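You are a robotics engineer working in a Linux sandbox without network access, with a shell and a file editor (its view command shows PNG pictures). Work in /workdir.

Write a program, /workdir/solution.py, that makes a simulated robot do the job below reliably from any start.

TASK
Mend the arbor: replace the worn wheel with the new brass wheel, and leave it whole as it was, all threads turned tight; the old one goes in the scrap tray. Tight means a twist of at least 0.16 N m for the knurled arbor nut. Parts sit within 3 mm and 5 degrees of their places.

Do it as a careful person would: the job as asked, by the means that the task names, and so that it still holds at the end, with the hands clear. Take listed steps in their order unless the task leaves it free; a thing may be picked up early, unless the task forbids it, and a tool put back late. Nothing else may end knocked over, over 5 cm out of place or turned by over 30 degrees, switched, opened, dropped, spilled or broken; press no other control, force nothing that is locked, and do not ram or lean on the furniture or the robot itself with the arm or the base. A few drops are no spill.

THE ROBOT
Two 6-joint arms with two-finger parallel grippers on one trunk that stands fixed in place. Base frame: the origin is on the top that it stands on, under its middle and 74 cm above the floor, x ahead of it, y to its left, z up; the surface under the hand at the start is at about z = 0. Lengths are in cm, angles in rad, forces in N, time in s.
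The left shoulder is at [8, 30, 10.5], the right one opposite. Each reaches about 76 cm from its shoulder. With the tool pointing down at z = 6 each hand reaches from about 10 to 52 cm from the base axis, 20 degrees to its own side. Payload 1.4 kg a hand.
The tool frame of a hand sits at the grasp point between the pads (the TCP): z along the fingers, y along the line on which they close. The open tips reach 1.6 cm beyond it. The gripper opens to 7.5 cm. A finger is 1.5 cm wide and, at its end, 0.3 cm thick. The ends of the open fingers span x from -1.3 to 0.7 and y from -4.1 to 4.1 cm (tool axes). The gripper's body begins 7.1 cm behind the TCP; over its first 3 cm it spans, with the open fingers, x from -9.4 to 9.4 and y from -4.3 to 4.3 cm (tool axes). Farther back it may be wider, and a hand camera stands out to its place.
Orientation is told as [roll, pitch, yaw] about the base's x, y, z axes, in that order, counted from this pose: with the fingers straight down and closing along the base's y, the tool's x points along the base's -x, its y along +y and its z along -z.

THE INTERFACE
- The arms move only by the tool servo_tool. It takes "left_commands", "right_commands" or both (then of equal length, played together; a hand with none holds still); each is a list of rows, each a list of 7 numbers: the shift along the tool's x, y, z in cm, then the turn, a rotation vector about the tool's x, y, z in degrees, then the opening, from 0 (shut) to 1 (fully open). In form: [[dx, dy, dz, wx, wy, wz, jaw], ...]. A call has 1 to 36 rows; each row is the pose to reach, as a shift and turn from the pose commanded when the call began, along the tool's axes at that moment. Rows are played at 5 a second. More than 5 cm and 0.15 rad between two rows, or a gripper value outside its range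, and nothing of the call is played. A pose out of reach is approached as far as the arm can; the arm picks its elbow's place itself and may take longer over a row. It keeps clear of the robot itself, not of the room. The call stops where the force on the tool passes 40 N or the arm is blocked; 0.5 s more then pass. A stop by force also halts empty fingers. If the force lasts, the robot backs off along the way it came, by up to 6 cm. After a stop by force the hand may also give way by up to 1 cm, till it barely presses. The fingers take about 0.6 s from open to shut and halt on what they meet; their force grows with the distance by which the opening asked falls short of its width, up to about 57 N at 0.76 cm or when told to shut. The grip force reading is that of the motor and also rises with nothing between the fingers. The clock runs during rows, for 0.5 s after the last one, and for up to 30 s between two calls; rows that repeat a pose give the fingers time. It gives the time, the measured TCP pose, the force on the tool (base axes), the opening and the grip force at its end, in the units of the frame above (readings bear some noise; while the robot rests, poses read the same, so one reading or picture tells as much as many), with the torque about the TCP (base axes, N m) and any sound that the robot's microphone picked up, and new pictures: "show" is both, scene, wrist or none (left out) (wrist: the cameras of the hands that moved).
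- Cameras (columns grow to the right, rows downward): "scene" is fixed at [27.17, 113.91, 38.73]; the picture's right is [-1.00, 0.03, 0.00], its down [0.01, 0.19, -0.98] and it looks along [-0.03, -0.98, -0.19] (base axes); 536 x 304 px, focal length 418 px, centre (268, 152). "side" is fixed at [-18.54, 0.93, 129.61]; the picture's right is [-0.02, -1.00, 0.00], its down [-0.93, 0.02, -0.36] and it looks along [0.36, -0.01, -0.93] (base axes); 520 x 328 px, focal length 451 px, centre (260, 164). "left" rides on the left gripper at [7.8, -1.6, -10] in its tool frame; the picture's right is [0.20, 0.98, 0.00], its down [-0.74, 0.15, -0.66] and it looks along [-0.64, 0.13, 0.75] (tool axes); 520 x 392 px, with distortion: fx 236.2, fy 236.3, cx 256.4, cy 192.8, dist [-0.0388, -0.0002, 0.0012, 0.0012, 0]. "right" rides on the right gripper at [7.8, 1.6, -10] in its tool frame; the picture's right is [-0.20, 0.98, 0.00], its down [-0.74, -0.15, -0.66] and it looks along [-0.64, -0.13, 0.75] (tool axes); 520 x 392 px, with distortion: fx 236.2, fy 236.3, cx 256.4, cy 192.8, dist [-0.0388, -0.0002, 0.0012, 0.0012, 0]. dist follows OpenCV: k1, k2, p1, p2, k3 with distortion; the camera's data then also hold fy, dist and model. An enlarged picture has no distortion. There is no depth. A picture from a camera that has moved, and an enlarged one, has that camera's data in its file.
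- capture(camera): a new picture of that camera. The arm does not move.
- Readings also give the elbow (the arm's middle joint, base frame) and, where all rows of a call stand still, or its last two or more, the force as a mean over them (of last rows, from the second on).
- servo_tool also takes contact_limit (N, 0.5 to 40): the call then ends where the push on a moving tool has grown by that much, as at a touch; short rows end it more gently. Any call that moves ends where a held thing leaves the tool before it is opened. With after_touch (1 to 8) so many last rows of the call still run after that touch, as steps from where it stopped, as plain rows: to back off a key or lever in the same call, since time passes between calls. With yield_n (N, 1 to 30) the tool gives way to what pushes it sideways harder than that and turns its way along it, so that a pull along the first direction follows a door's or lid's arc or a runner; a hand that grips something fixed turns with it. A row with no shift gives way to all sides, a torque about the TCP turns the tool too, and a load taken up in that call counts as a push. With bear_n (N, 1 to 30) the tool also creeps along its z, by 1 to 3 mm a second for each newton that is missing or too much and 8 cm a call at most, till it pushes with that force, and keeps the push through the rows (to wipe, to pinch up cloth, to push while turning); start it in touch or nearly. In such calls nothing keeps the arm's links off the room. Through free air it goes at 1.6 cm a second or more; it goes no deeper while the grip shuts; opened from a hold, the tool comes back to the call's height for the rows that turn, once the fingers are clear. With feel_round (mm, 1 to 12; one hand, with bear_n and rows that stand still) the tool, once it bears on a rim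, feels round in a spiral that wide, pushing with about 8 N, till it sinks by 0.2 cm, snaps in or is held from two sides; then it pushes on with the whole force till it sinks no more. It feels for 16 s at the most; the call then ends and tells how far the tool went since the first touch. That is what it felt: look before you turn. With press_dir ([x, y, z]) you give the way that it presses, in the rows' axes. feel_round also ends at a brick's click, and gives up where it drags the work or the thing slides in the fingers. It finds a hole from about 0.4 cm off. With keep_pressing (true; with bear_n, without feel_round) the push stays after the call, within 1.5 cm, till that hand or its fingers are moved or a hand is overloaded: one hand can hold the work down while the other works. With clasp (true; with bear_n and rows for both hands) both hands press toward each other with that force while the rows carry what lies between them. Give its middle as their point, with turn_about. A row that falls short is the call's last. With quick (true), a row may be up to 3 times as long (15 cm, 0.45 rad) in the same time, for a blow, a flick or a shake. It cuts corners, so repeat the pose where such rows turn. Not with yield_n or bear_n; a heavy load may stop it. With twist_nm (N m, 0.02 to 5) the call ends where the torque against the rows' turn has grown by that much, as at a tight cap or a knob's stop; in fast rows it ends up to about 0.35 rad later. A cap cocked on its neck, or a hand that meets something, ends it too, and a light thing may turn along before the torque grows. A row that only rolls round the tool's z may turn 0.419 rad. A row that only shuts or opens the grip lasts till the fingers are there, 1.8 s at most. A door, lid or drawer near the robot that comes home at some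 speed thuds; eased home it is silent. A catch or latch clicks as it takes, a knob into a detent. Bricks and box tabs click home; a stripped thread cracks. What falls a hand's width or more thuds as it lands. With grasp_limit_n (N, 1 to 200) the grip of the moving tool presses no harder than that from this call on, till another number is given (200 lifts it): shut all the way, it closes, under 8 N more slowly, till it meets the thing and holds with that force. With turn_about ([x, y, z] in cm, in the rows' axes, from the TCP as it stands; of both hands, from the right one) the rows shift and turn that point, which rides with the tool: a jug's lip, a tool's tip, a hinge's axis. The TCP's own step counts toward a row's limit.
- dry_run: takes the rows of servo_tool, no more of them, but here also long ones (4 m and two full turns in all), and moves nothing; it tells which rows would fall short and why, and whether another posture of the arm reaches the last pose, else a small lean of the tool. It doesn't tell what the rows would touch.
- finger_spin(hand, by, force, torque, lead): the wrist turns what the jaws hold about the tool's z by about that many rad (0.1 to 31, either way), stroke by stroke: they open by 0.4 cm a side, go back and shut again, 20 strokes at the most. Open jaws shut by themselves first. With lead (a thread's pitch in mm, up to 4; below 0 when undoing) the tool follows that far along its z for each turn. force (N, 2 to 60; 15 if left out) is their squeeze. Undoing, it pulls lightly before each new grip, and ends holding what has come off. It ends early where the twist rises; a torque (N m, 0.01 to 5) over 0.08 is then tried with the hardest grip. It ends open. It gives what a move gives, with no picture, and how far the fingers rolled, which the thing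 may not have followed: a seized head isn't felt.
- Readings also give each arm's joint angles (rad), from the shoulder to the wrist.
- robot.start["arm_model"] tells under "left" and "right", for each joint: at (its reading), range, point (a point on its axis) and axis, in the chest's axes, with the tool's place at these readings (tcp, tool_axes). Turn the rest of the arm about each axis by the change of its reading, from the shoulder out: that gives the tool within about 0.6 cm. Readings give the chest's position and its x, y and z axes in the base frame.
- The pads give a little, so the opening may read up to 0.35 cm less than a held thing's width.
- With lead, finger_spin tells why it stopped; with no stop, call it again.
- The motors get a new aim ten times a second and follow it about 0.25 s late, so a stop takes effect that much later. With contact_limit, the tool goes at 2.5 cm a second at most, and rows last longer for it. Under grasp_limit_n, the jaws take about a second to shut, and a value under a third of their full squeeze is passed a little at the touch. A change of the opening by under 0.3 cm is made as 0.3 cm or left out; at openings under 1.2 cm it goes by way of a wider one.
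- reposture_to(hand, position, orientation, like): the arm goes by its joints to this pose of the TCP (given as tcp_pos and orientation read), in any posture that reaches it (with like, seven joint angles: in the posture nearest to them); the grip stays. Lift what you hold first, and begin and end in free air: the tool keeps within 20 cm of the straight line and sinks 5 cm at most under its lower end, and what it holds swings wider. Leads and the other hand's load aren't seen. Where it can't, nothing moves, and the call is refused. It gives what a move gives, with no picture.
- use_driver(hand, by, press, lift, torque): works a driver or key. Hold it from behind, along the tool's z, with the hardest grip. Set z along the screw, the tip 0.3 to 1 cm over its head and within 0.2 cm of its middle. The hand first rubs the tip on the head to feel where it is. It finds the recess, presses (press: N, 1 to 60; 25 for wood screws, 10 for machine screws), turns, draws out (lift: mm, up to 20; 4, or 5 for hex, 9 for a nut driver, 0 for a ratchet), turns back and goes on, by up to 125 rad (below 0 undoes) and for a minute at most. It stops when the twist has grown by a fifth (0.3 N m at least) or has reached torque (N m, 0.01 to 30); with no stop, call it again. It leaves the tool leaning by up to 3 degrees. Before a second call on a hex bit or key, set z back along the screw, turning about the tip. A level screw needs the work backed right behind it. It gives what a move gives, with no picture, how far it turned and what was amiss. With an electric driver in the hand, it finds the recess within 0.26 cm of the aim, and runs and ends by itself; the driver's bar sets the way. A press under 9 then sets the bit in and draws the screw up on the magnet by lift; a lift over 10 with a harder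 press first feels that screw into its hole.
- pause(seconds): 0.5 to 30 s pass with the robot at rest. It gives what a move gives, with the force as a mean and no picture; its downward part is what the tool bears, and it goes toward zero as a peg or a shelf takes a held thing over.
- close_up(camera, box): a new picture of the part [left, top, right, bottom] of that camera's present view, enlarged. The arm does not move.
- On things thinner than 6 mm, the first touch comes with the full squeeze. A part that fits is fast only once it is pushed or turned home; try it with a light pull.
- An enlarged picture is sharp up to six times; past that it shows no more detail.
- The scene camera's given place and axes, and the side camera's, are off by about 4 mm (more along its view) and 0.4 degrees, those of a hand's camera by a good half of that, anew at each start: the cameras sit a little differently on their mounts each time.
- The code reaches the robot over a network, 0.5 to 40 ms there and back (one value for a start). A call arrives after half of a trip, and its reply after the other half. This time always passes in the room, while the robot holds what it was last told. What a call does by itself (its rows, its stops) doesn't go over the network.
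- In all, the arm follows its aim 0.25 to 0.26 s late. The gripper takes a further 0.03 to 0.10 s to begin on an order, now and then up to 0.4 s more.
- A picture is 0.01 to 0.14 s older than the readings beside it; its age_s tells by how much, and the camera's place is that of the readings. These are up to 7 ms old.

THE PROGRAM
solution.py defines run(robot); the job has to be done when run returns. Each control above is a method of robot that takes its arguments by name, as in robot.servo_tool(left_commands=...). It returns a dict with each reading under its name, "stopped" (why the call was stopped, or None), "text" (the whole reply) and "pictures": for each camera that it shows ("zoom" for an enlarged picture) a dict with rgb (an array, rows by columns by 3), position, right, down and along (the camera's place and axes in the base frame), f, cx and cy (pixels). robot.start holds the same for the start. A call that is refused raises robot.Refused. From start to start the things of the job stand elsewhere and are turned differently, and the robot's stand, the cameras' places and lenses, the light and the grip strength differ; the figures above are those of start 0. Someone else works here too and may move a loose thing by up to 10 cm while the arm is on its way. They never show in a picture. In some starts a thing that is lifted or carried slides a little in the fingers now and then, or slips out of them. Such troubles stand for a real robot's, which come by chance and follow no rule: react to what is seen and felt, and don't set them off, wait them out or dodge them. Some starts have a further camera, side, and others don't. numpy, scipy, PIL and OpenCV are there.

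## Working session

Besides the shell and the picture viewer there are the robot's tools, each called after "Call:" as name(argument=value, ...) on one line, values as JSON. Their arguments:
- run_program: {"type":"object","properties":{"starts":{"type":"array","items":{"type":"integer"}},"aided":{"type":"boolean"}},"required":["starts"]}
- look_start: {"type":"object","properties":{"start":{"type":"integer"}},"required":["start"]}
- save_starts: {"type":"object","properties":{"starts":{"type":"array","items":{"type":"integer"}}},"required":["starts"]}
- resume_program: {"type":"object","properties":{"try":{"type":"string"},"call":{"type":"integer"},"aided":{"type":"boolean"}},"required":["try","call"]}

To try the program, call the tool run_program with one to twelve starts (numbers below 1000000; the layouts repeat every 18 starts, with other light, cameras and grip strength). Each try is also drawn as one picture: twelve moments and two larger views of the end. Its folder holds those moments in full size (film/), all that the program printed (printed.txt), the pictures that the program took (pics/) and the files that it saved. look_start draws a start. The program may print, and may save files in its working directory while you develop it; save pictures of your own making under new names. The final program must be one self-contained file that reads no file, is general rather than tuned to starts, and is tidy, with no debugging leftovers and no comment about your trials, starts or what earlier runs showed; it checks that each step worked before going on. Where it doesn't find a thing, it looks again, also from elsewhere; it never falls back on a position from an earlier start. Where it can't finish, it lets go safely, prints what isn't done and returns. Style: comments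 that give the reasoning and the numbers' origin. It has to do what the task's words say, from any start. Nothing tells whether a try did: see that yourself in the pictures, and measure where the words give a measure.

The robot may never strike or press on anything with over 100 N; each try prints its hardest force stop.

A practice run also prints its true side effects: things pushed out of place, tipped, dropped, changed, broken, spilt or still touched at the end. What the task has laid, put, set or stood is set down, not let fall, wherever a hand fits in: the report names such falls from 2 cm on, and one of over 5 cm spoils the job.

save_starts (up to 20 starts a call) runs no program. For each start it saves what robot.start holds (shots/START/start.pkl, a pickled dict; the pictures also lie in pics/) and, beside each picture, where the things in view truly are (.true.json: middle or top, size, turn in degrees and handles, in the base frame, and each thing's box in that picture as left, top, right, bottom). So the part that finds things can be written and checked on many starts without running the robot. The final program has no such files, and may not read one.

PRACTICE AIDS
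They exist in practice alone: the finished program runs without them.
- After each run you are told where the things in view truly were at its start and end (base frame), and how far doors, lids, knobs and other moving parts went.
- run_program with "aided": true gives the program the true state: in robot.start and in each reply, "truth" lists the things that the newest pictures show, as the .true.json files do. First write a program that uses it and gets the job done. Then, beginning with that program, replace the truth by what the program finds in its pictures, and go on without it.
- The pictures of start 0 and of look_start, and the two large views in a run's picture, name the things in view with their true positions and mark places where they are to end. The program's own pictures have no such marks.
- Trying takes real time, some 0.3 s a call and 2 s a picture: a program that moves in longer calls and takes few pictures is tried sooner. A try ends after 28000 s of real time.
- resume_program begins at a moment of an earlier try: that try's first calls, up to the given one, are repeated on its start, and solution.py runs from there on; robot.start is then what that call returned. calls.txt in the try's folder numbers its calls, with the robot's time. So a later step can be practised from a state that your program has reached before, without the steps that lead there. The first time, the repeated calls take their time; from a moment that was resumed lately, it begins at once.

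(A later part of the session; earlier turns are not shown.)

Call:
run_program(starts=[78,79,80,81,82,83], aided=true)

```text
start 78: the program ran to its end; ended at 2004 s after 1220 calls; force stops 0; side effects: ab worn wheel was dropped, not set down; ab nut was dropped, not set down; picture: runs/032_start78/film.png
truly, at the start (base frame, cm): steel wire wheel middle [31.5, 5.0, 6.5], turned -90.0 degrees; brass wheel middle [21.3, 13.3, 0.6], turned 124.0 degrees; stripping disc middle [31.5, 5.0, 11.4], turned -90.0 degrees; arbor flange middle [31.5, 5.0, 12.5], turned -90.0 degrees; knurled arbor nut middle [31.5, 5.0, 13.8], turned -90.0 degrees; worn wheel middle [31.5, 5.0, 8.9], turned -90.0 degrees; scrap top [33.5, -16.2, 0.4], turned -90.0 degrees; pedal body middle [40.5, 30.5, 3.9], turned -90.0 degrees; pedal dust cap middle [32.5, 28.2, 1.1], turned -90.0 degrees; knurled axle nut middle [32.5, 34.5, 0.6], turned -90.0 degrees; small green bearing middle [26.0, 34.5, 1.7], turned -90.0 degrees; scrap tray middle [33.5, -16.2, 1.4], turned -90.0 degrees; large red bearing middle [26.0, 40.0, 1.7], turned -90.0 degrees; pedal reflector middle [26.0, 45.6, 3.7], turned -90.0 degrees; pedal reflector middle [26.0, 49.2, 3.7], turned -90.0 degrees; arbor leaflet middle [55.1, -8.2, 13.3], turned -101.0 degrees
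truly, at the end (base frame, cm): 
The arbor is mended and the worn wheel is in the scrap tray.

start 79: the program ran to its end; ended at 2115 s after 1429 calls; force stops 0; side effects: ab nut on the floor; picture: runs/032_start79/film.png
truly, at the start (base frame, cm): steel wire wheel middle [31.5, 10.0, 6.5], turned -90.0 degrees; brass wheel middle [22.9, 29.0, 0.6], turned -26.0 degrees; stripping disc middle [31.5, 10.0, 11.4], turned -90.0 degrees; arbor flange middle [31.5, 10.0, 12.5], turned -90.0 degrees; knurled arbor nut middle [31.5, 10.0, 13.8], turned -90.0 degrees; worn wheel middle [31.5, 10.0, 8.9], turned -90.0 degrees; scrap top [21.9, -6.5, 0.4], turned -89.0 degrees; pedal body middle [40.5, 35.5, 3.9], turned -90.0 degrees; pedal dust cap middle [32.5, 33.2, 1.1], turned -90.0 degrees; knurled axle nut middle [32.5, 39.5, 0.6], turned -90.0 degrees; small green bearing middle [26.0, 39.5, 1.7], turned -90.0 degrees; large red bearing middle [26.0, 45.0, 1.7], turned -90.0 degrees; pedal reflector middle [26.0, 50.6, 3.7], turned -90.0 degrees; arbor leaflet middle [51.0, -2.9, 13.3], turned -77.0 degrees; pedal reflector middle [26.0, 54.2, 3.7], turned -90.0 degrees; scrap tray middle [21.9, -6.5, 1.4], turned -89.0 degrees
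truly, at the end (base frame, cm): steel wire wheel middle [31.5, 10.0, 6.5], turned -90.0 degrees; brass wheel middle [31.5, 10.0, 8.9], turned 0.0 degrees; stripping disc middle [31.5, 10.0, 11.4], turned 7.0 degrees; arbor flange middle [31.5, 10.0, 12.5], turned 95.0 degrees; knurled arbor nut middle [-198.7, 74.6, -72.4], turned -22.0 degrees; worn wheel middle [21.2, -6.2, 1.0], turned -22.0 degrees; scrap top [21.3, -7.1, 0.4], turned -86.0 degrees; pedal dust cap middle [32.5, 33.2, 1.1], turned -90.0 degrees; pedal body middle [40.5, 35.5, 3.9], turned -90.0 degrees; small green bearing middle [26.0, 39.5, 1.7], turned -90.0 degrees; knurled axle nut middle [32.5, 39.5, 0.6], turned -90.0 degrees; large red bearing middle [26.0, 45.0, 1.7], turned -90.0 degrees; pedal reflector middle [26.0, 50.6, 3.7], turned -90.0 degrees; arbor leaflet middle [51.0, -2.9, 13.3], turned -77.0 degrees; pedal reflector middle [26.0, 54.2, 3.7], turned -90.0 degrees; scrap tray middle [21.3, -7.1, 1.4], turned -86.0 degrees
Stopped, as the nut was not found where the hand can take it. Not done: screw on and tighten the nut, check on the worn wheel

start 80: the program ran to its end; ended at 621 s after 352 calls; force stops 0; side effects: none; picture: runs/032_start80/film.png
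truly, at the start (base frame, cm): steel wire wheel middle [31.5, 5.0, 6.5], turned -90.0 degrees; brass wheel middle [14.6, 3.8, 0.6], turned 102.0 degrees; stripping disc middle [31.5, 5.0, 11.4], turned -90.0 degrees; arbor flange middle [31.5, 5.0, 12.5], turned -90.0 degrees; knurled arbor nut middle [31.5, 5.0, 13.8], turned -90.0 degrees; worn wheel middle [31.5, 5.0, 8.9], turned -90.0 degrees; scrap top [22.7, -11.5, 0.4], turned -57.0 degrees; pedal body middle [40.5, 30.5, 3.9], turned -90.0 degrees; pedal dust cap middle [32.5, 28.2, 1.1], turned -90.0 degrees; knurled axle nut middle [32.5, 34.5, 0.6], turned -90.0 degrees; small green bearing middle [26.0, 34.5, 1.7], turned -90.0 degrees; large red bearing middle [26.0, 40.0, 1.7], turned -90.0 degrees; pedal reflector middle [26.0, 45.6, 3.7], turned -90.0 degrees; pedal reflector middle [26.0, 49.2, 3.7], turned -90.0 degrees; scrap tray middle [22.7, -11.5, 1.4], turned -57.0 degrees; pedal parts board middle [26.0, 51.0, 1.2], turned -90.0 degrees
truly, at the end (base frame, cm): steel wire wheel middle [31.5, 5.0, 6.5], turned -90.0 degrees; brass wheel middle [14.6, 3.8, 0.6], turned 102.0 degrees; stripping disc middle [31.5, 5.0, 11.4], turned -91.0 degrees; arbor flange middle [26.2, 8.9, 1.6], turned -132.0 degrees; knurled arbor nut middle [28.8, 16.2, 0.9], turned 124.0 degrees; worn wheel middle [31.5, 5.0, 8.9], turned -90.0 degrees; scrap top [22.7, -11.5, 0.4], turned -57.0 degrees; pedal dust cap middle [32.5, 28.2, 1.1], turned -90.0 degrees; pedal body middle [40.5, 30.5, 3.9], turned -90.0 degrees; small green bearing middle [26.0, 34.5, 1.7], turned -90.0 degrees; knurled axle nut middle [32.5, 34.5, 0.6], turned -90.0 degrees; large red bearing middle [26.0, 40.0, 1.7], turned -90.0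 degrees; pedal reflector middle [26.0, 45.6, 3.7], turned -90.0 degrees; pedal reflector middle [26.0, 49.2, 3.7], turned -90.0 degrees; scrap tray middle [22.7, -11.5, 1.4], turned -57.0 degrees; pedal reflector middle [26.0, 52.8, 3.7], turned -90.0 degrees
Stopped, as the flange was not found where the hand can take it. Not done: take off the flange, take off the stripping disc, take off the spacer, scrap the worn wheel, put on the brass wheel, put on the spacer, put on the stripping disc, put on the flange, screw on and tighten the nut, check on the worn wheel

start 81: the program ran to its end; ended at 2099 s after 1306 calls; force stops 0; side effects: ab worn wheel was dropped, not set down; ab nut was dropped, not set down; picture: runs/032_start81/film.png
truly, at the start (base frame, cm): arbor flange middle [26.5, 5.0, 5.5], turned -90.0 degrees; steel wire wheel middle [26.5, 5.0, 6.5], turned -90.0 degrees; arbor spacer middle [26.5, 5.0, 7.7], turned -90.0 degrees; brass wheel middle [16.2, 14.4, 0.6], turned 110.0 degrees; arbor spacer middle [26.5, 5.0, 10.1], turned -90.0 degrees; stripping disc middle [26.5, 5.0, 11.4], turned -90.0 degrees; arbor flange middle [26.5, 5.0, 12.5], turned -90.0 degrees; knurled arbor nut middle [26.5, 5.0, 13.8], turned -90.0 degrees; worn wheel middle [26.5, 5.0, 8.9], turned -90.0 degrees; scrap top [18.0, -8.3, 0.4], turned -73.0 degrees; pedal body middle [35.5, 30.5, 3.9], turned -90.0 degrees; pedal dust cap middle [27.5, 28.2, 1.1], turned -90.0 degrees; knurled axle nut middle [27.5, 34.5, 0.6], turned -90.0 degrees; small green bearing middle [21.0, 34.5, 1.7], turned -90.0 degrees; large red bearing middle [21.0, 40.0, 1.7], turned -90.0 degrees; pedal reflector middle [21.0, 45.6, 3.7], turned -90.0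 degrees
truly, at the end (base frame, cm): arbor flange middle [26.5, 5.0, 5.5], turned -90.0 degrees; steel wire wheel middle [26.5, 5.0, 6.5], turned -90.0 degrees; arbor spacer middle [26.5, 5.0, 7.7], turned -90.0 degrees; brass wheel middle [26.5, 5.0, 8.9], turned -88.0 degrees; arbor spacer middle [26.5, 5.0, 10.1], turned -141.0 degrees; stripping disc middle [26.5, 5.0, 11.4], turned 145.0 degrees; arbor flange middle [26.5, 5.0, 12.5], turned -49.0 degrees; knurled arbor nut middle [27.2, -25.6, 0.9], turned 54.0 degrees; worn wheel middle [17.7, -7.8, 1.0], turned -101.0 degrees; scrap top [17.9, -8.3, 0.4], turned -73.0 degrees; pedal body middle [35.5, 30.5, 3.9], turned -90.0 degrees; pedal dust cap middle [27.7, 28.5, 1.1], turned -94.0 degrees; knurled axle nut middle [27.5, 34.5, 0.6], turned -90.0 degrees; small green bearing middle [21.0, 34.5, 1.7], turned -90.0 degrees; large red bearing middle [21.0, 40.0, 1.7], turned -90.0 degrees; pedal reflector middle [21.0, 45.6, 3.7], turned -90.0 degrees
Stopped, as the nut was not found where the hand can take it. Not done: screw on and tighten the nut, check on the worn wheel

start 82: the program ran to its end; ended at 845 s after 561 calls; force stops 0; side effects: none; picture: runs/032_start82/film.png
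truly, at the start (base frame, cm): steel wire wheel middle [31.5, 10.0, 6.5], turned -90.0 degrees; brass wheel middle [39.4, 19.4, 0.6], turned 93.0 degrees; stripping disc middle [31.5, 10.0, 11.4], turned -90.0 degrees; arbor flange middle [31.5, 10.0, 12.5], turned -90.0 degrees; knurled arbor nut middle [31.5, 10.0, 13.8], turned -90.0 degrees; worn wheel middle [31.5, 10.0, 8.9], turned -90.0 degrees; scrap top [31.2, -6.3, 0.4], turned -118.0 degrees; pedal body middle [40.5, 35.5, 3.9], turned -90.0 degrees; pedal dust cap middle [32.5, 33.2, 1.1], turned -90.0 degrees; knurled axle nut middle [32.5, 39.5, 0.6], turned -90.0 degrees; small green bearing middle [26.0, 39.5, 1.7], turned -90.0 degrees; large red bearing middle [26.0, 45.0, 1.7], turned -90.0 degrees; pedal reflector middle [26.0, 50.6, 3.7], turned -90.0 degrees; scrap tray middle [31.2, -6.3, 1.4], turned -118.0 degrees; arbor leaflet middle [58.8, 7.3, 13.3], turned -101.0 degrees; pedal reflector middle [26.0, 54.2, 3.7], turned -90.0 degrees
truly, at the end (base frame, cm): steel wire wheel middle [31.5, 10.0, 6.5], turned -90.0 degrees; brass wheel middle [39.4, 19.4, 0.6], turned 93.0 degrees; arbor spacer middle [12.4, 20.4, 1.2], turned 164.0 degrees; stripping disc middle [19.0, 8.2, 0.7], turned -112.0 degrees; arbor flange middle [30.8, 21.4, 0.5], turned -43.0 degrees; knurled arbor nut middle [20.5, -0.6, 0.9], turned 9.0 degrees; worn wheel middle [31.5, 10.0, 8.9], turned -90.0 degrees; scrap top [31.2, -6.3, 0.4], turned -118.0 degrees; pedal dust cap middle [32.5, 33.2, 1.1], turned -90.0 degrees; pedal body middle [40.5, 35.5, 3.9], turned -90.0 degrees; small green bearing middle [26.0, 39.8, 1.8], turned -101.0 degrees; knurled axle nut middle [32.5, 39.5, 0.6], turned -90.0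 degrees; large red bearing middle [25.9, 45.1, 1.7], turned -89.0 degrees; pedal reflector middle [26.0, 50.6, 3.7], turned -90.0 degrees; scrap tray middle [31.2, -6.3, 1.4], turned -118.0 degrees; pedal reflector middle [26.0, 54.2, 3.7], turned -90.0 degrees
Stopped, as the spacer was not found where the hand can take it. Not done: take off the spacer, scrap the worn wheel, put on the brass wheel, put on the spacer, put on the stripping disc, put on the flange, screw on and tighten the nut, check on the worn wheel

start 83: the program ran to its end; ended at 2184 s after 1375 calls; force stops 0; side effects: none; picture: runs/032_start83/film.png
truly, at the start (base frame, cm): arbor flange middle [31.5, 10.0, 5.5], turned -90.0 degrees; steel wire wheel middle [31.5, 10.0, 6.5], turned -90.0 degrees; arbor spacer middle [31.5, 10.0, 7.7], turned -90.0 degrees; brass wheel middle [40.0, 1.1, 0.6], turned -4.0 degrees; stripping disc middle [31.5, 10.0, 11.4], turned -90.0 degrees; arbor flange middle [31.5, 10.0, 12.5], turned -90.0 degrees; knurled arbor nut middle [31.5, 10.0, 13.8], turned -90.0 degrees; worn wheel middle [31.5, 10.0, 8.9], turned -90.0 degrees; scrap top [21.1, -7.2, 0.4], turned -66.0 degrees; pedal body middle [40.5, 35.5, 3.9], turned -90.0 degrees; pedal dust cap middle [32.5, 33.2, 1.1], turned -90.0 degrees; knurled axle nut middle [32.5, 39.5, 0.6], turned -90.0 degrees; small green bearing middle [26.0, 39.5, 1.7], turned -90.0 degrees; large red bearing middle [26.0, 45.0, 1.7], turned -90.0 degrees; pedal reflector middle [26.0, 50.6, 3.7], turned -90.0 degrees; pedal reflector middle [26.0, 54.2, 3.7], turned -90.0 degrees
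truly, at the end (base frame, cm): arbor flange middle [31.5, 10.0, 5.5], turned -89.0 degrees; steel wire wheel middle [31.5, 10.0, 6.5], turned -89.0 degrees; arbor spacer middle [31.5, 10.0, 7.7], turned -93.0 degrees; brass wheel middle [31.5, 10.0, 8.9], turned 102.0 degrees; stripping disc middle [31.5, 10.0, 11.4], turned -109.0 degrees; arbor flange middle [31.5, 10.0, 12.5], turned 97.0 degrees; knurled arbor nut middle [31.5, 10.0, 13.8], turned 122.0 degrees; worn wheel middle [21.4, -6.5, 1.0], turned -147.0 degrees; scrap top [21.1, -7.2, 0.4], turned -66.0 degrees; pedal dust cap middle [33.5, 33.4, 1.1], turned -99.0 degrees; pedal body middle [40.5, 35.5, 3.9], turned -90.0 degrees; small green bearing middle [26.0, 39.5, 1.7], turned -90.0 degrees; knurled axle nut middle [32.4, 39.6, 0.6], turned -86.0 degrees; large red bearing middle [26.0, 45.0, 1.7], turned -90.0 degrees; pedal reflector middle [26.0, 50.6, 3.7], turned -90.0 degrees; pedal reflector middle [26.0, 54.2, 3.7], turned -90.0 degrees
The arbor is mended and the worn wheel is in the scrap tray.
```

```bash
cd /workdir && ls && cat final.sh && wc -l src/*.py && ./final.sh && wc -l solution.py
```

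```text
__pycache__
ba1.py
build.sh
ed.py
final.sh
fit1.py
lg.sh
lg2.sh
lg3.sh
lib1.py
lib2.py
m.sh
mont.py
old
pics
runs
shots
showlog.py
solution.py
src
start0
t_all.py
t_b.py
t_cal.py
t_cal2.py
t_cf.py
t_col.py
t_cr.py
t_dim.py
t_fin.py
t_fp.py
t_held.py
t_hit.py
t_id.py
t_ly.py
t_map.py
t_map2.py
t_marg.py
t_nut.py
t_nut2.py
t_nut3.py
t_park.py
t_pl.py
t_sh.py
t_show.py
t_sp.py
t_st.py
t_sv.py
t_tk.py
t_tray.py
t_tray2.py
t_tray3.py
t_tray4.py
t_v.py
t_v2.py
t_was.py
t_wr.py
tools_list.py
tools_sum.py
view
vis1.py
#!/bin/bash
cd /workdir; python3 - <<'PY'
import re,glob
s='\n\n\n'.join(open(f).read().strip('\n') for f in sorted(glob.glob('src/[a-e]_*.py')))+'\n'
s=re.sub(r'^ *(LOG|SAVE|MISHAP|DUMP)\(.*\n','',s,flags=re.M).replace('except Mishap as e:','except Mishap:')
open('solution.py','w').write(s)
assert not re.search(r'LOG\(|TRUTH|SAVE\(|DUMP',s)
for i,l in enumerate(s.split('\n')):
    if len(l)>120:print('long',i+1,l[:60])
print(s.count('\n'),'lines')
PY
python3 -m py_compile solution.py; python3 -m pyflakes solution.py 2>/dev/null
  103 src/a_head.py
  222 src/b_arm.py
  273 src/c_vis.py
  393 src/d_scene.py
  481 src/e_job.py
   11 src/x1.py
   14 src/x2.py
   13 src/x3.py
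   18 src/x4.py
   30 src/x5.py
   28 src/x6.py
   24 src/x7.py
   57 src/z_dev.py
 1667 total
1445 lines
```

```bash
cd /workdir && cat src/a_head.py src/b_arm.py
```

```text
"""Mend the arbor: swap its worn wheel for the brass wheel, with the left arm and its camera.

1. Look round, find the arbor, and calibrate arm and camera on it.
2. Undo the nut; lay nut, flange, disc and spacer on bare table; lay the worn wheel in the tray.
3. Slide on brass wheel, spacer, disc and flange; run the nut down and turn it tight.

Lengths are in cm and forces in N; angles are in rad, but spin, pitch and lean are in degrees.
"""
import contextlib
import copy
import itertools
from collections import namedtuple

import cv2
import numpy as np
from scipy import ndimage
from scipy.optimize import least_squares
from scipy.spatial.transform import Rotation

UP = np.array([0.0, 0.0, 1.0])
DOWN = np.diag([-1.0, 1.0, -1.0])  # the tool's axes at orientation [0, 0, 0]


class Mishap(Exception):
    """A step went wrong in a way that a fresh look and another attempt may mend."""


class GiveUp(Exception):
    """The job cannot be finished."""


def turn(vector):
    """The matrix of a rotation vector."""
    return cv2.Rodrigues(np.asarray(vector, float))[0]


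def turn_vector(matrix):
    return Rotation.from_matrix(matrix).as_rotvec()


def length(vectors):
    return np.linalg.norm(vectors, axis=-1)


def ring(radius, z, count=72):
    """Points on a level circle about the z axis."""
    angle = np.arange(count) * 2 * np.pi / count
    return np.c_[radius * np.cos(angle), radius * np.sin(angle), np.full(count, z)]


def lathe(*profile):
    """Points on a round body, from (radius, height) pairs."""
    return np.vstack([ring(radius, z) for radius, z in profile])


# ---------------------------------------------------------------- the things of the job

# All sizes are those of the parts themselves; where anything lies is found by looking.
# seat: height of the underside on the assembled arbor. hold: height of the pinch above the
# underside, which leaves the fingertips a millimetre clear. pattern: the colours at given radii
# of the top face. bodies: shapes whose outlines show as edges (rim, hub, bore).
Part = namedtuple("Part", "name radius height seat hold pattern bodies")
NUT = Part("nut", 1.6, 1.7, 12.96, 1.2, [(1.1, "brass")],
           [lathe((1.59, 0.67), (1.59, 1.68)), ring(0.55, 1.75)])
FLANGE = Part("flange", 1.6, 0.9, 12.04, 0.8, [(1.1, "steel")],
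              [ring(1.62, 0.78), ring(0.56, 0.9)])
DISC = Part("stripping disc", 2.8, 1.3, 10.72, 0.85, [(1.2, "purple"), (2.3, "purple")],
            [lathe((2.84, 0.17), (2.84, 1.11)), ring(0.55, 1.3)])
SPACER = Part("spacer", 1.2, 1.2, 9.5, 0.85, [(0.9, "black")],
              [lathe((1.2, 0.03), (1.2, 1.13)), ring(0.55, 1.2)])
WORN = Part("worn wheel", 2.8, 1.2, 8.3, 0.85, [(1.1, "rust"), (2.3, "dark")],
            [ring(1.77, 1.0), ring(0.55, 1.2)])
BRASS = Part("brass wheel", 2.8, 1.2, 8.3, 0.85, [(1.1, "steel"), (2.3, "brass")],
             [ring(1.77, 1.0), ring(0.55, 1.2)])
PARTS = [NUT, FLANGE, DISC, SPACER, WORN, BRASS]
# How else a part that fell may look, and whether that is upside down: the nut shows its boss, and
# the flange on edge its whole rim, which on the flat mirrors the table.
OTHER_LOOKS = {
    NUT.name: [(NUT._replace(bodies=[lathe((1.59, 0.02), (1.59, 1.03)), ring(1.08, 1.66)]), -1)],
    FLANGE.name: [(FLANGE._replace(bodies=[lathe((1.6, 0.08), (1.6, 0.82)), ring(0.56, 0.9)]), 1)]}
SHAFT_TOP = 14.37
THREAD_PITCH = 0.15
THREAD_LENGTH = 0.92  # the nut's way from tight to free; above that it rests on a plain pilot
PLATE = np.array([[x, y, 0.61] for x in (-4, 4) for y in (-5.5, 5.5)])  # top of the green foot
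BLOCK = (2.5, 2.5, 4)  # a top corner of the block on that foot
TRAY_SIZE, TRAY_RIM, TRAY_FLOOR = (10, 12), 2.8, 0.4


def fingertip(opening, side):
    """The corners of a finger's last 2 cm, in the tool's frame."""
    corners = [(0.7, 0, 1.6), (0.7, 0.27, 1.6), (-0.5, 0, 1.6), (0.7, 0, -0.4), (0.7, 0.65, -0.4), (-2, 0, -0.4)]
    return (corners + np.array([0, opening / 2, 0])) * [1, side, 1]


def hand_points(opening):
    """Points on fingers, their carriages, the body and the camera that could meet something, in the tool's frame."""
    finger = [(0.7, 1.6, -2.8), (-3.5, 0.9, -0.8), (-6.4, 1.7, -2.9), (-6.4, 0, -2.9), (0.7, 2.6, -5), (-4.5, 2.6, -5),
              (-9.4, 2.6, -5), (-9.4, 0, -5)] + np.array([0, opening / 2, 0])
    half = np.vstack([fingertip(opening, 1), finger, (-9.4, 1.3, -7), (-4.5, 1.5, -7), (1, 1.5, -7)])
    camera = [(x, y, -9.5) for x in (6.4, 9.4) for y in (-3, 0)] + [(3.5, -1, -11)]
    return np.vstack([half, half * [1, -1, 1], camera])


# ---------------------------------------------------------------- the arm

JOINTS = [0, 1, 3, 4, 5, 6]  # the readings list seven joints, of which the third is fixed
# Friction holds each joint this far behind its command (half of the measured hysteresis).
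DRAG = np.array([6, 18, 17, 12, 10, 9]) * 1e-3
FULL_OPENING = 7.5
GRIP_DEPTH = 1.3  # parts are pinched this far beyond the TCP; the fingertips then touch 0.75 lower


class Chain:
    """Kinematics of the left arm, from the robot's own description of it."""

    def __init__(self, start):
        model, chest = start["arm_model"]["left"], np.array(start["chest position"])
        self.zero = np.array(model["at"])[JOINTS]
        self.low, self.high = np.array(model["range"])[JOINTS].T
        self.points = np.array(model["point"])[JOINTS] + chest
        self.axes = np.array(model["axis"], float)[JOINTS]
        self.axes /= length(self.axes)[:, None]
        self.tcp = np.array(model["tcp"]) + chest
        self.tool = Rotation.from_matrix(np.array(model["tool_axes"]).T).as_matrix()

    def corrected(self, offsets, tilt, rise):
        """This chain with errors in the joints' zeros, on a stand that is tilted and raised."""
        new, lean = copy.copy(self), turn([*tilt, 0])
        new.zero = self.zero - offsets
        new.points, new.tcp = self.points @ lean.T + rise * UP, lean @ self.tcp + rise * UP
        new.axes, new.tool = self.axes @ lean.T, lean @ self.tool
        return new

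    def walk(self, q):
        """The TCP, the tool's axes, and each joint's point and axis at the joint angles q."""
        spun, shift, points, axes = np.eye(3), np.zeros(3), [], []
        for point, axis, angle in zip(self.points, self.axes, q - self.zero):
            points.append(spun @ point + shift)
            axes.append(spun @ axis)
            spun = spun @ turn(axis * angle)
            shift = points[-1] - spun @ point
        return spun @ self.tcp + shift, spun @ self.tool, np.array(points), np.array(axes)

    def pose(self, q):
        return self.walk(q)[:2]

    def solve(self, tcp, tool, seed):
        """Joint angles for a pose, or None where it leaves no room to overcome the drag."""
        q = np.array(seed, float)
        for _ in range(40):
            now, axes_now, points, axes = self.walk(q)
            error = np.r_[tcp - now, 20 * turn_vector(tool @ axes_now.T)]  # a 20 cm hand
            if np.abs(error).max() < 2e-3:
                return q if np.all((q > self.low + DRAG + 0.012) & (q < self.high - DRAG - 0.012)) else None
            slope = np.vstack([np.cross(axes, now - points).T, 20 * axes.T])
            step = np.linalg.solve(slope.T @ slope + 0.05 * np.eye(6), slope.T @ error)
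            q += step * min(1, 0.4 / np.abs(step).max())
        return None

    def bearing(self, point):
        """The direction from the arm's foot to a point."""
        away = point - self.points[0]
        return np.arctan2(away[1], away[0])

    def reach(self, point, spin, pitch, lean=0):
        """Joint angles that bring the grip to a point, or None.

        The fingers are pitched from the vertical, away from the arm's foot at spin 0; spin swings
        that about the vertical, so a held part stays level. Lean tips all of it farther outward.
        """
        bearing = self.bearing(point)
        spin, pitch, lean = np.radians([spin, pitch, lean])
        tool = turn(bearing * UP) @ turn([0, -lean, 0]) @ turn(spin * UP) @ turn([0, -pitch, 0]) @ DOWN
        seed = self.zero + [-bearing, 0, 0, 0, 0, spin]
        return self.solve(point - GRIP_DEPTH * tool[:, 2], tool, seed)

    def reach_leaning(self, point, spin, pitch):
        """As reach, with the least lean that will do: high up the wrist cannot point straight down."""
        for lean in range(0, 60, 4):
            q = self.reach(point, spin, pitch, lean)
            if q is not None:
                return q
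        return None


class Arm:
    """Moves the left arm along paths of joint angles.

    servo_tool takes steps from the commanded pose, which no reading tells, so the commanded joint
    angles are kept in `aim`. `q` holds the measured ones, and `chain` says where these truly are.
    """

    def __init__(self, robot):
        self.robot = robot
        self.nominal = self.chain = Chain(robot.start)
        self.read(robot.start)
        self.aim, self.opening = self.q, FULL_OPENING

    def read(self, reply):
        self.q = np.array(reply["left_joint angles"])[JOINTS]
        self.width = reply["left_grip_width"]
        self.force = np.array(reply["left_wrist_force"])
        self.twist = reply["left_ft_torque"][2]

    def grip_point(self):
        tcp, tool = self.chain.pose(self.q)
        return tcp + GRIP_DEPTH * tool[:, 2]

    def attitude(self):
        """The hand's present spin and pitch."""
        tool = self.chain.pose(self.q)[1]
        closing = turn(-self.chain.bearing(self.grip_point()) * UP) @ tool[:, 1]
        return np.degrees([np.arctan2(-closing[0], closing[1]), np.arcsin(-tool[2, 0])])

    def rows(self, path):
        tcp, tool = self.nominal.pose(self.aim)
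        jaw = min(1.0, self.opening / FULL_OPENING)
        return [np.r_[tool.T @ (at - tcp), np.degrees(turn_vector(tool.T @ axes)), jaw].tolist()
                for at, axes in map(self.nominal.pose, path)]

    def divide(self, path):
        """The path from the present aim on, in steps within a row's 5 cm and 0.15 rad."""
        steps = [self.aim]
        for goal in path:
            count = 1
            while True:
                part = np.linspace(steps[-1], goal, count + 1)
                poses = [self.nominal.pose(q) for q in part]
                size = max(max(length(a[0] - b[0]) / 3.5, length(turn_vector(a[1].T @ b[1])) / 0.145)
                           for a, b in zip(poses, poses[1:]))
                if size <= 1:
                    break
                count = int(np.ceil(count * size))
            steps.extend(part[1:])
        return steps[1:]

    def play(self, path, **options):
        """Command these joint angles one after the other; a Mishap if the robot cuts that short."""
        steps = self.divide(path)
        for first in range(0, len(steps), 36):
            part = steps[first:first + 36]
            reply = self.robot.servo_tool(left_commands=self.rows(part), **options)
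            self.read(reply)
            self.aim = part[-1]
            if reply["stopped"] or "out of reach" in reply["text"]:
                self.aim = self.q
                raise Mishap(reply["stopped"] or "a pose was out of reach")

    def forget_aim(self):
        """After a stop the commanded pose is known only to within the drag: name it anew."""
        tcp, tool = self.nominal.pose(self.q)
        aim = self.q
        self.read(self.robot.reposture_to(
            hand="left", position=tcp.tolist(), like=np.insert(aim, 2, 0).tolist(),
            orientation=Rotation.from_matrix(tool @ DOWN).as_euler("xyz").tolist()))
        self.aim = aim

    def allows(self, path):
        """Whether the robot would follow this path without meeting itself."""
        steps = self.divide(path)
        steps = steps[::-(len(steps) // 37 + 1)][::-1]  # thinned to a call's 36 rows, keeping the last
        return "every row is in reach" in self.robot.dry_run(left_commands=self.rows(steps))["text"]

    def glide(self, path, **options):
        """Follow a path to a millimetre or two, each joint commanded ahead by its drag."""
        if any(q is None for q in path):
            raise Mishap("a pose is beyond the arm's joints")
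        path = np.array([self.q, *path])
        way = np.clip(np.diff(path, axis=0) / 3e-4, -1, 1)
        aims = list(path + DRAG * np.vstack([way[:1], way]))
        self.play(aims + aims[-1:], **options)

    def line(self, goal, step=0.6):
        """Glide straight to the pose of these joint angles, `step` cm a row."""
        if goal is None:
            raise Mishap("a pose is beyond the arm's joints")
        (start, axes), (end, end_axes) = self.chain.pose(self.q), self.chain.pose(goal)
        swing = turn_vector(end_axes @ axes.T)
        count = int(max(2, np.ceil(length(end - start) / step), np.ceil(length(swing) / 0.1)))
        path = []
        for share in np.arange(1, count + 1) / count:
            near = self.q + share * (goal - self.q)
            q = self.chain.solve(start + share * (end - start), turn(share * swing) @ axes, near)
            path.append(near if q is None else q)
        self.glide(path)

    def settle(self, goal, within=0.15, nudges=2):
        """Nudge the joints that stuck short of their goal or slid past it."""
        for _ in range(nudges):
            if length(self.chain.pose(goal)[0] - self.chain.pose(self.q)[0]) < within:
                return
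            error, lead = goal - self.q, self.aim - self.q
            pulling = lead * np.sign(error) > 0.6 * DRAG
            aim = np.where(pulling, self.aim + 0.9 * error, goal + 0.85 * DRAG * np.sign(error))
            aim = np.where(np.abs(error) > 1.5e-3, aim, self.q + 0.8 * lead)
            aim = np.clip(aim, goal - 1.6 * DRAG, goal + 1.6 * DRAG)  # more would lean on what stops the hand
            self.play([(self.aim + aim) / 2, aim, aim])

    def creep(self, point, settle=False):
        """A short, fine move of the grip to a point, at spin 0.

        The first joint has 2 mm of backlash at the hand, so the wrist's roll makes the sideways
        part instead: the grip is only 4.4 cm off its axis.
        """
        points, axes = self.chain.walk(self.q)[2:]
        grip = self.grip_point()
        q = self.q.copy()
        q[5] += ((point - grip) @ axes[1]) / (np.cross(axes[5], grip - points[5]) @ axes[1])
        tool = self.chain.pose(q)[1]
        goal = self.chain.solve(point - GRIP_DEPTH * tool[:, 2], tool, q)
        self.line(goal, step=0.15)
        if settle:
            self.settle(goal, within=0.08)

    def open(self, width):
        """Take the strain off the joints, so that the hand does not spring, and open the fingers."""
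        self.play([self.q])
        self.opening = min(width, FULL_OPENING)
        self.play([self.aim])

    def close(self, force):
        self.opening = 0
        self.play([self.aim], grasp_limit_n=force)
```

```bash
cd /workdir && cat src/c_vis.py
```

```text
# ---------------------------------------------------------------- pictures

class Picture:
    """An enlarged (and so undistorted) picture of the hand camera, with the arm's angles.

    Colours are logarithms of channel ratios, which hardly change with exposure or shade; the 12
    keeps the grain of dark pixels from passing for colour.
    """

    def __init__(self, shot, q):
        self.q, self.focal = q, shot["f"]
        self.centre = np.array([shot["cx"], shot["cy"]]) - 0.5
        self.log = np.log(cv2.GaussianBlur(shot["rgb"].astype(np.float32), (0, 0), 0.7) + 12)
        self.red = self.log[..., 0] - self.log[..., 1]
        self.blue = self.log[..., 2] - self.log[..., 1]
        self.light = self.log.mean(2)
        self.eye = self.axes = self.masks = None

    def sort_colours(self, wood):
        """Name the colours by how they differ from the table's, which cancels the camera's cast.

        Each limit lies about halfway between the table and the material. Against the light, metal
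        glares white and black turns a bluish grey.
        """
        red, blue = self.red - wood[0], self.blue - wood[1]
        wooden = (np.abs(red) < 0.065) & (np.abs(blue) < 0.1)
        light = self.light - np.percentile(self.light[wooden] if wooden.any() else self.light, 60)
        dark, glare, yellow = light < -0.6, light > 0.55, blue < -0.25
        grey = (blue > 0.09) & (blue < 0.45) & (red > -0.25) & (red < -0.04)
        self.masks = {
            "wood": wooden & ~dark, "pale": light > 0.22, "dark": dark, "yellow": yellow, "brass": yellow | glare,
            "steel": grey & ~dark | glare, "finger": dark | grey & (light < -0.15),
            "black": (light < -0.5) & (red < 0.02) | grey & (blue > 0.215) & (light < 0.2),
            "purple": (blue > 0.45) & (red > -0.05), "green": (red < -0.22) & (blue < 0.45),
            "red": (red > 0.45) & (blue > -0.1), "rust": (red > 0.1) & (blue < 0.05) & (blue > -0.25)}
        self.masks["ground"] = self.masks["wood"] | self.masks["red"] | self.masks["green"]

    def shows(self, colour, points):
        """For each point, 1 where the picture has that colour in its direction."""
        return sample(self.masks[colour], self.pixels(points), 0)

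    def covers(self, colour, z=0):
        """A map of where the level at height z shows this colour, in patches at least 1.5 cm wide."""
        return ndimage.binary_opening(self.shows(colour, TABLE + z * UP) > 0.5, iterations=3)

    def pixels(self, points, camera=None):
        eye, axes = camera or (self.eye, self.axes)
        seen = (points - eye) @ axes
        return self.centre + self.focal * seen[..., :2] / np.maximum(seen[..., 2:], 0.1)

    def on_level(self, pixels, z):
        """Where the rays through these pixels meet the level plane at height z."""
        rays = np.insert((pixels - self.centre) / self.focal, 2, 1, axis=-1) @ self.axes.T
        return self.eye + rays * (z - self.eye[2]) / np.minimum(rays[..., 2:], -1e-3)


def sample(image, pixels, outside=np.nan):
    return ndimage.map_coordinates(image, [pixels[..., 1], pixels[..., 0]], np.float32, order=1, cval=outside)


def silhouette(points, pixels, gap=4):
    """Points along the outline of a convex body, about `gap` pixels apart, and its outward normals."""
    hull = cv2.convexHull(pixels.astype(np.float32), returnPoints=False).ravel()
    first, second = hull, np.roll(hull, -1)
    sides = pixels[second] - pixels[first]
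    walked = np.r_[0, np.cumsum(length(sides))]
    stops = np.arange(0, walked[-1], max(gap, walked[-1] / 150))
    side = np.searchsorted(walked, stops, "right") - 1
    share = ((stops - walked[side]) / length(sides[side]))[:, None]
    normals = sides[side, ::-1] * [1, -1] / length(sides[side])[:, None]
    return points[first[side]] * (1 - share) + points[second[side]] * share, normals


def find_edges(picture, pixels, normals, reach, inside=None):
    """The clearest edge within `reach` pixels along each normal: its place, and whether there is one.

    With the mask `inside`, only edges count that lead out of that mask.
    """
    steps = np.arange(-reach - 3, reach + 3.1, 0.5)
    line = pixels[:, None] + normals[:, None] * steps[:, None]
    values = np.exp([sample(picture.log[..., channel], line) for channel in range(3)])
    slope = np.nan_to_num(np.linalg.norm(ndimage.gaussian_filter1d(values, 1.5, axis=2, order=1), axis=0))
    valid = (slope >= np.roll(slope, 1, 1)) & (slope > np.roll(slope, -1, 1)) & (np.abs(steps) <= reach)
    valid &= (np.roll(slope, 1, 1) > 0) & (np.roll(slope, -1, 1) > 0) & (slope > 0.7)
    if inside is not None:
        within = sample(inside, line)
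        valid &= (np.roll(within, 6, 1) > 0.5) & (np.roll(within, -6, 1) < 0.5)
    best = np.argmax(valid * slope / (1 + (steps / reach) ** 2), 1).clip(1, len(steps) - 2)
    each = np.arange(len(best))
    before, peak, after = (slope[each, best + k] for k in (-1, 0, 1))
    offset = steps[best] + 0.25 * (before - after) / np.minimum(before - 2 * peak + after, -1e-9)
    return pixels + normals * offset[:, None], valid[each, best]


# What to look for in a picture: the outline of the convex hull of `body`, round the mask `inside`.
Outline = namedtuple("Outline", "picture body inside")


def fit_outlines(outlines, cameras, guess, doubt, reaches, start=None):
    """Adjust numbers till the outlines lie on edges; also the share of each outline that does.

    cameras(numbers) gives the camera's place and axes in each body's own frame. The numbers are
    held to `guess` within about `doubt`. Each round looks for edges within the next of `reaches`.
    """
    numbers = np.array(guess if start is None else start, float)
    for reach in reaches:
        traces = []
        for (picture, body, inside), camera in zip(outlines, cameras(numbers)):
            points, normals = silhouette(body, picture.pixels(body, camera))
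            edges, found = find_edges(picture, picture.pixels(points, camera), normals, reach, inside)
            traces.append((picture, points[found], normals[found], edges[found], len(found)))

        def gaps(x):
            return [((picture.pixels(points, camera) - edges) * normals).sum(1)
                    for (picture, points, normals, edges, _), camera in zip(traces, cameras(x))]

        def misfit(x):
            # Stray edges count little, and neighbours share their error, hence the low weight.
            gap = np.concatenate(gaps(x)) / (0.3 * reach)
            return np.r_[0.7 * np.sign(gap) * np.sqrt(np.log1p(gap ** 2)), (x - guess) / doubt]

        numbers = least_squares(misfit, numbers, x_scale=doubt, max_nfev=12, ftol=1e-3).x
    return numbers, np.array([np.sum(np.abs(gap) < 1.2) / trace[-1] for gap, trace in zip(gaps(numbers), traces)])


def best_shift(picture, bodies, camera, reach):
    """The shift in pixels, up to `reach`, that lays the bodies' outlines on the most edges."""
    slopes = [cv2.Sobel(picture.log, -1, *order, scale=1 / 8) for order in ((1, 0), (0, 1))]
    shifts = np.mgrid[-reach:reach + 1, -reach:reach + 1].reshape(2, -1).T
    score = -0.05 * length(shifts) / reach
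    for body in bodies:
        points, normals = silhouette(body, picture.pixels(body, camera))
        pixels = np.rint(picture.pixels(points, camera)).astype(int) + shifts[:, None]
        column, row = np.moveaxis(pixels.clip(0, np.array(picture.light.shape[::-1]) - 1), 2, 0)
        right, down = slopes[0][row, column], slopes[1][row, column]
        across = length(right * normals[:, :1] + down * normals[:, 1:])
        along = length(right * normals[:, 1:] - down * normals[:, :1])
        score = score + ((across - along) / (across + along + 0.03)).mean(1)
    return shifts[np.argmax(score)]


def fit_part(picture, part, place, axes, doubt, play):
    """Measure a part that is within `play` cm of a place (the middle of its underside).

    Returns its place, its axis, and the share of each outline that lies on edges. `doubt` says how
    far x, y, z and the tilts about the first two of `axes` may be off.
    """
    def cameras(x):
        tilted = axes @ turn([x[3], x[4], 0])
        return [(tilted.T @ (picture.eye - x[:3]), tilted.T @ picture.axes)] * len(part.bodies)

    guess, top = np.r_[place, 0, 0], place + part.height * axes[:, 2]
    reach = int(play * picture.focal / length(top - picture.eye))
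    shift = best_shift(picture, part.bodies, cameras(guess)[0], reach)
    start = guess + np.r_[picture.on_level(picture.pixels(top) + shift, top[2]) - top, 0, 0]
    outlines = [Outline(picture, body, None) for body in part.bodies]
    x, shares = fit_outlines(outlines, cameras, guess, np.array(doubt), (5, 3, 2), start)
    return x[:3], axes @ turn([x[3], x[4], 0]) @ UP, shares


def likeness(picture, part, place):
    """How well the colours at a place match the part's top face, from 0 to 1."""
    return min(picture.shows(colour, place + ring(radius, part.height)).mean() for radius, colour in part.pattern)


# How a part lies, and how well that fits the picture. The place of a tilted part is that of a
# level one which would be pinched at the same point.
Lie = namedtuple("Lie", "place axis merit")


def fit_lying(picture, part, middle):
    """The Lie of a part whose middle is seen near this point, or None.

    Tilts to all sides are tried unless it plainly lies level.
    """
    def rest(axis):
        """How far the lowest point lies under the middle."""
        return part.radius * length(axis[:2]) + part.height / 2 * abs(axis[2])

    # The right part has edges along 0.9 of its rim, other things along half of it. The wheels'
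    # colours leave less doubt.
    fair, plain = (0.58, 0.58) if part.radius > 2 else (0.7, 0.8)
    fits, askew = [], True
    for direction, tilt in [(0, 0), *itertools.product(range(0, 360, 30), (25, 50, 90))]:
        if tilt and not askew:
            break
        axes = turn(np.radians(direction) * UP) @ turn([0, np.radians(tilt), 0])
        guess = picture.on_level(picture.pixels(middle), rest(axes[:, 2])) - part.height / 2 * axes[:, 2]
        if axes[:, 2] @ (picture.eye - guess) < -2:  # only the face toward the camera shows its bore
            continue
        for shape, side in [(part, 1)] + OTHER_LOOKS.get(part.name, []):
            place, axis, shares = fit_part(picture, shape, guess, axes, [1, 1, 1, 0.2, 0.2], 0.7)
            centre = place + part.height / 2 * axis
            axis = UP if length(axis[:2]) < 0.14 else axis  # a level part measures up to 0.1 off
            lowest = centre[2] - rest(axis)
            LOG('    fit', direction, tilt, side, place, axis, shares, round(lowest, 2)) if not tilt else 0
            # A wheel is fitted by its hub, which has the nut's size: there must be wires round it.
            wires = place + ring(0.85 * part.radius, part.height) @ axes.T
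            hub_only = part.radius > 2 and picture.shows("ground", wires).mean() > 0.45
            if shares[0] > fair and -1.5 < lowest < 2 and not hub_only:
                merit = shares[0] + 0.4 * shares[1] - 0.3 * abs(lowest) + 0.1 * axis[2]
                fits.append((merit, centre, side * axis))
                askew = askew and (tilt or shares[0] < plain)
    if not fits:
        return None
    merit, centre, axis = max(fits, key=lambda fit: fit[0])
    LOG('    best', *[(round(f[0], 2), f[1], f[2]) for f in sorted(fits, key=lambda f: -f[0])[:3]]) if len(fits) > 1 else 0
    if centre[2] < rest(axis) + 0.35:  # size tells distance no better than that, so it lies on the table
        centre = picture.on_level(picture.pixels(centre), rest(axis))
    pinch = centre + (part.hold - part.height / 2) * axis
    return Lie(np.r_[pinch[:2], max(pinch[2], 0.8) - part.hold], axis, merit)


CELL = 0.25
# The table as far as the left arm reaches, as a grid of points.
TABLE = np.insert(np.moveaxis(np.mgrid[-10:65:CELL, -35:65:CELL], 0, 2), 2, 0, axis=2)


def on_map(values, points):
    """What a map of the table holds under these points."""
    return sample(values, (points - TABLE[0, 0])[..., 1::-1] / CELL, -10)


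def room_in(area):
    """For each point of the table, how far it lies inside this area; below 0 outside."""
    return CELL * (ndimage.distance_transform_edt(area) - ndimage.distance_transform_edt(~area))


def ring_shares(picture, colour, radius, z):
    """For each point of the table, the share of a ring above it that shows this colour."""
    half = int(radius / CELL) + 1
    kernel = np.abs(np.hypot(*np.mgrid[-half:half + 1, -half:half + 1]) - radius / CELL) < 0.6
    return cv2.filter2D(picture.shows(colour, TABLE + z * UP), -1, kernel / kernel.sum())


def peaks(score, least):
    """The points of the table where a score peaks above `least`, best first."""
    score = ndimage.gaussian_filter(score, 1)
    found = (score == ndimage.maximum_filter(score, int(4 / CELL))) & (score > least)
    return list(TABLE[found][np.argsort(-score[found])])


def resemblance(pictures, part):
    """A map of how well what lies there has the part's size and colours, with ground round it.

    What stands high seems to lie elsewhere in each picture, where the others show bare table.
    """
    scores, bare = [], []
    for picture in pictures:
        shares = [ring_shares(picture, colour, radius, part.height) for radius, colour in part.pattern]
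        around = ring_shares(picture, "ground", part.radius + 0.9, part.height)
        scores.append(np.prod(shares, 0) * np.sqrt(around.clip(0)))
        bare.append(ring_shares(picture, "wood", part.pattern[0][0], part.height) > 0.9)
    return np.max(scores, 0) * (np.sum(bare, 0) < 1 + np.sum(np.greater(scores, 0.3), 0))


def sightings(picture, part):
    return peaks(resemblance([picture], part), 0.5)



def tray_in(pictures):
    """The middle of the tray, or None: at the rim's height, what shows red and never table has its size."""
    red = np.any([picture.shows("red", TABLE + TRAY_RIM * UP) > 0.5 for picture in pictures], 0)
    wood = np.any([picture.covers("wood", TRAY_RIM) for picture in pictures], 0)
    blobs, count = ndimage.label(red & ~wood)
    for blob in range(1, count + 1):
        middle, size, _ = cv2.minAreaRect(TABLE[blobs == blob, :2].astype(np.float32))
        excess = np.sort(size) - TRAY_SIZE  # the hand may hide an edge, and the outer walls add to it
        LOG('  tray', np.array(middle), excess) if excess.min() > -5 else 0
        if excess.min() > -1.5 and excess.max() < 4.5:
            return np.r_[middle, 0]
    return None
```

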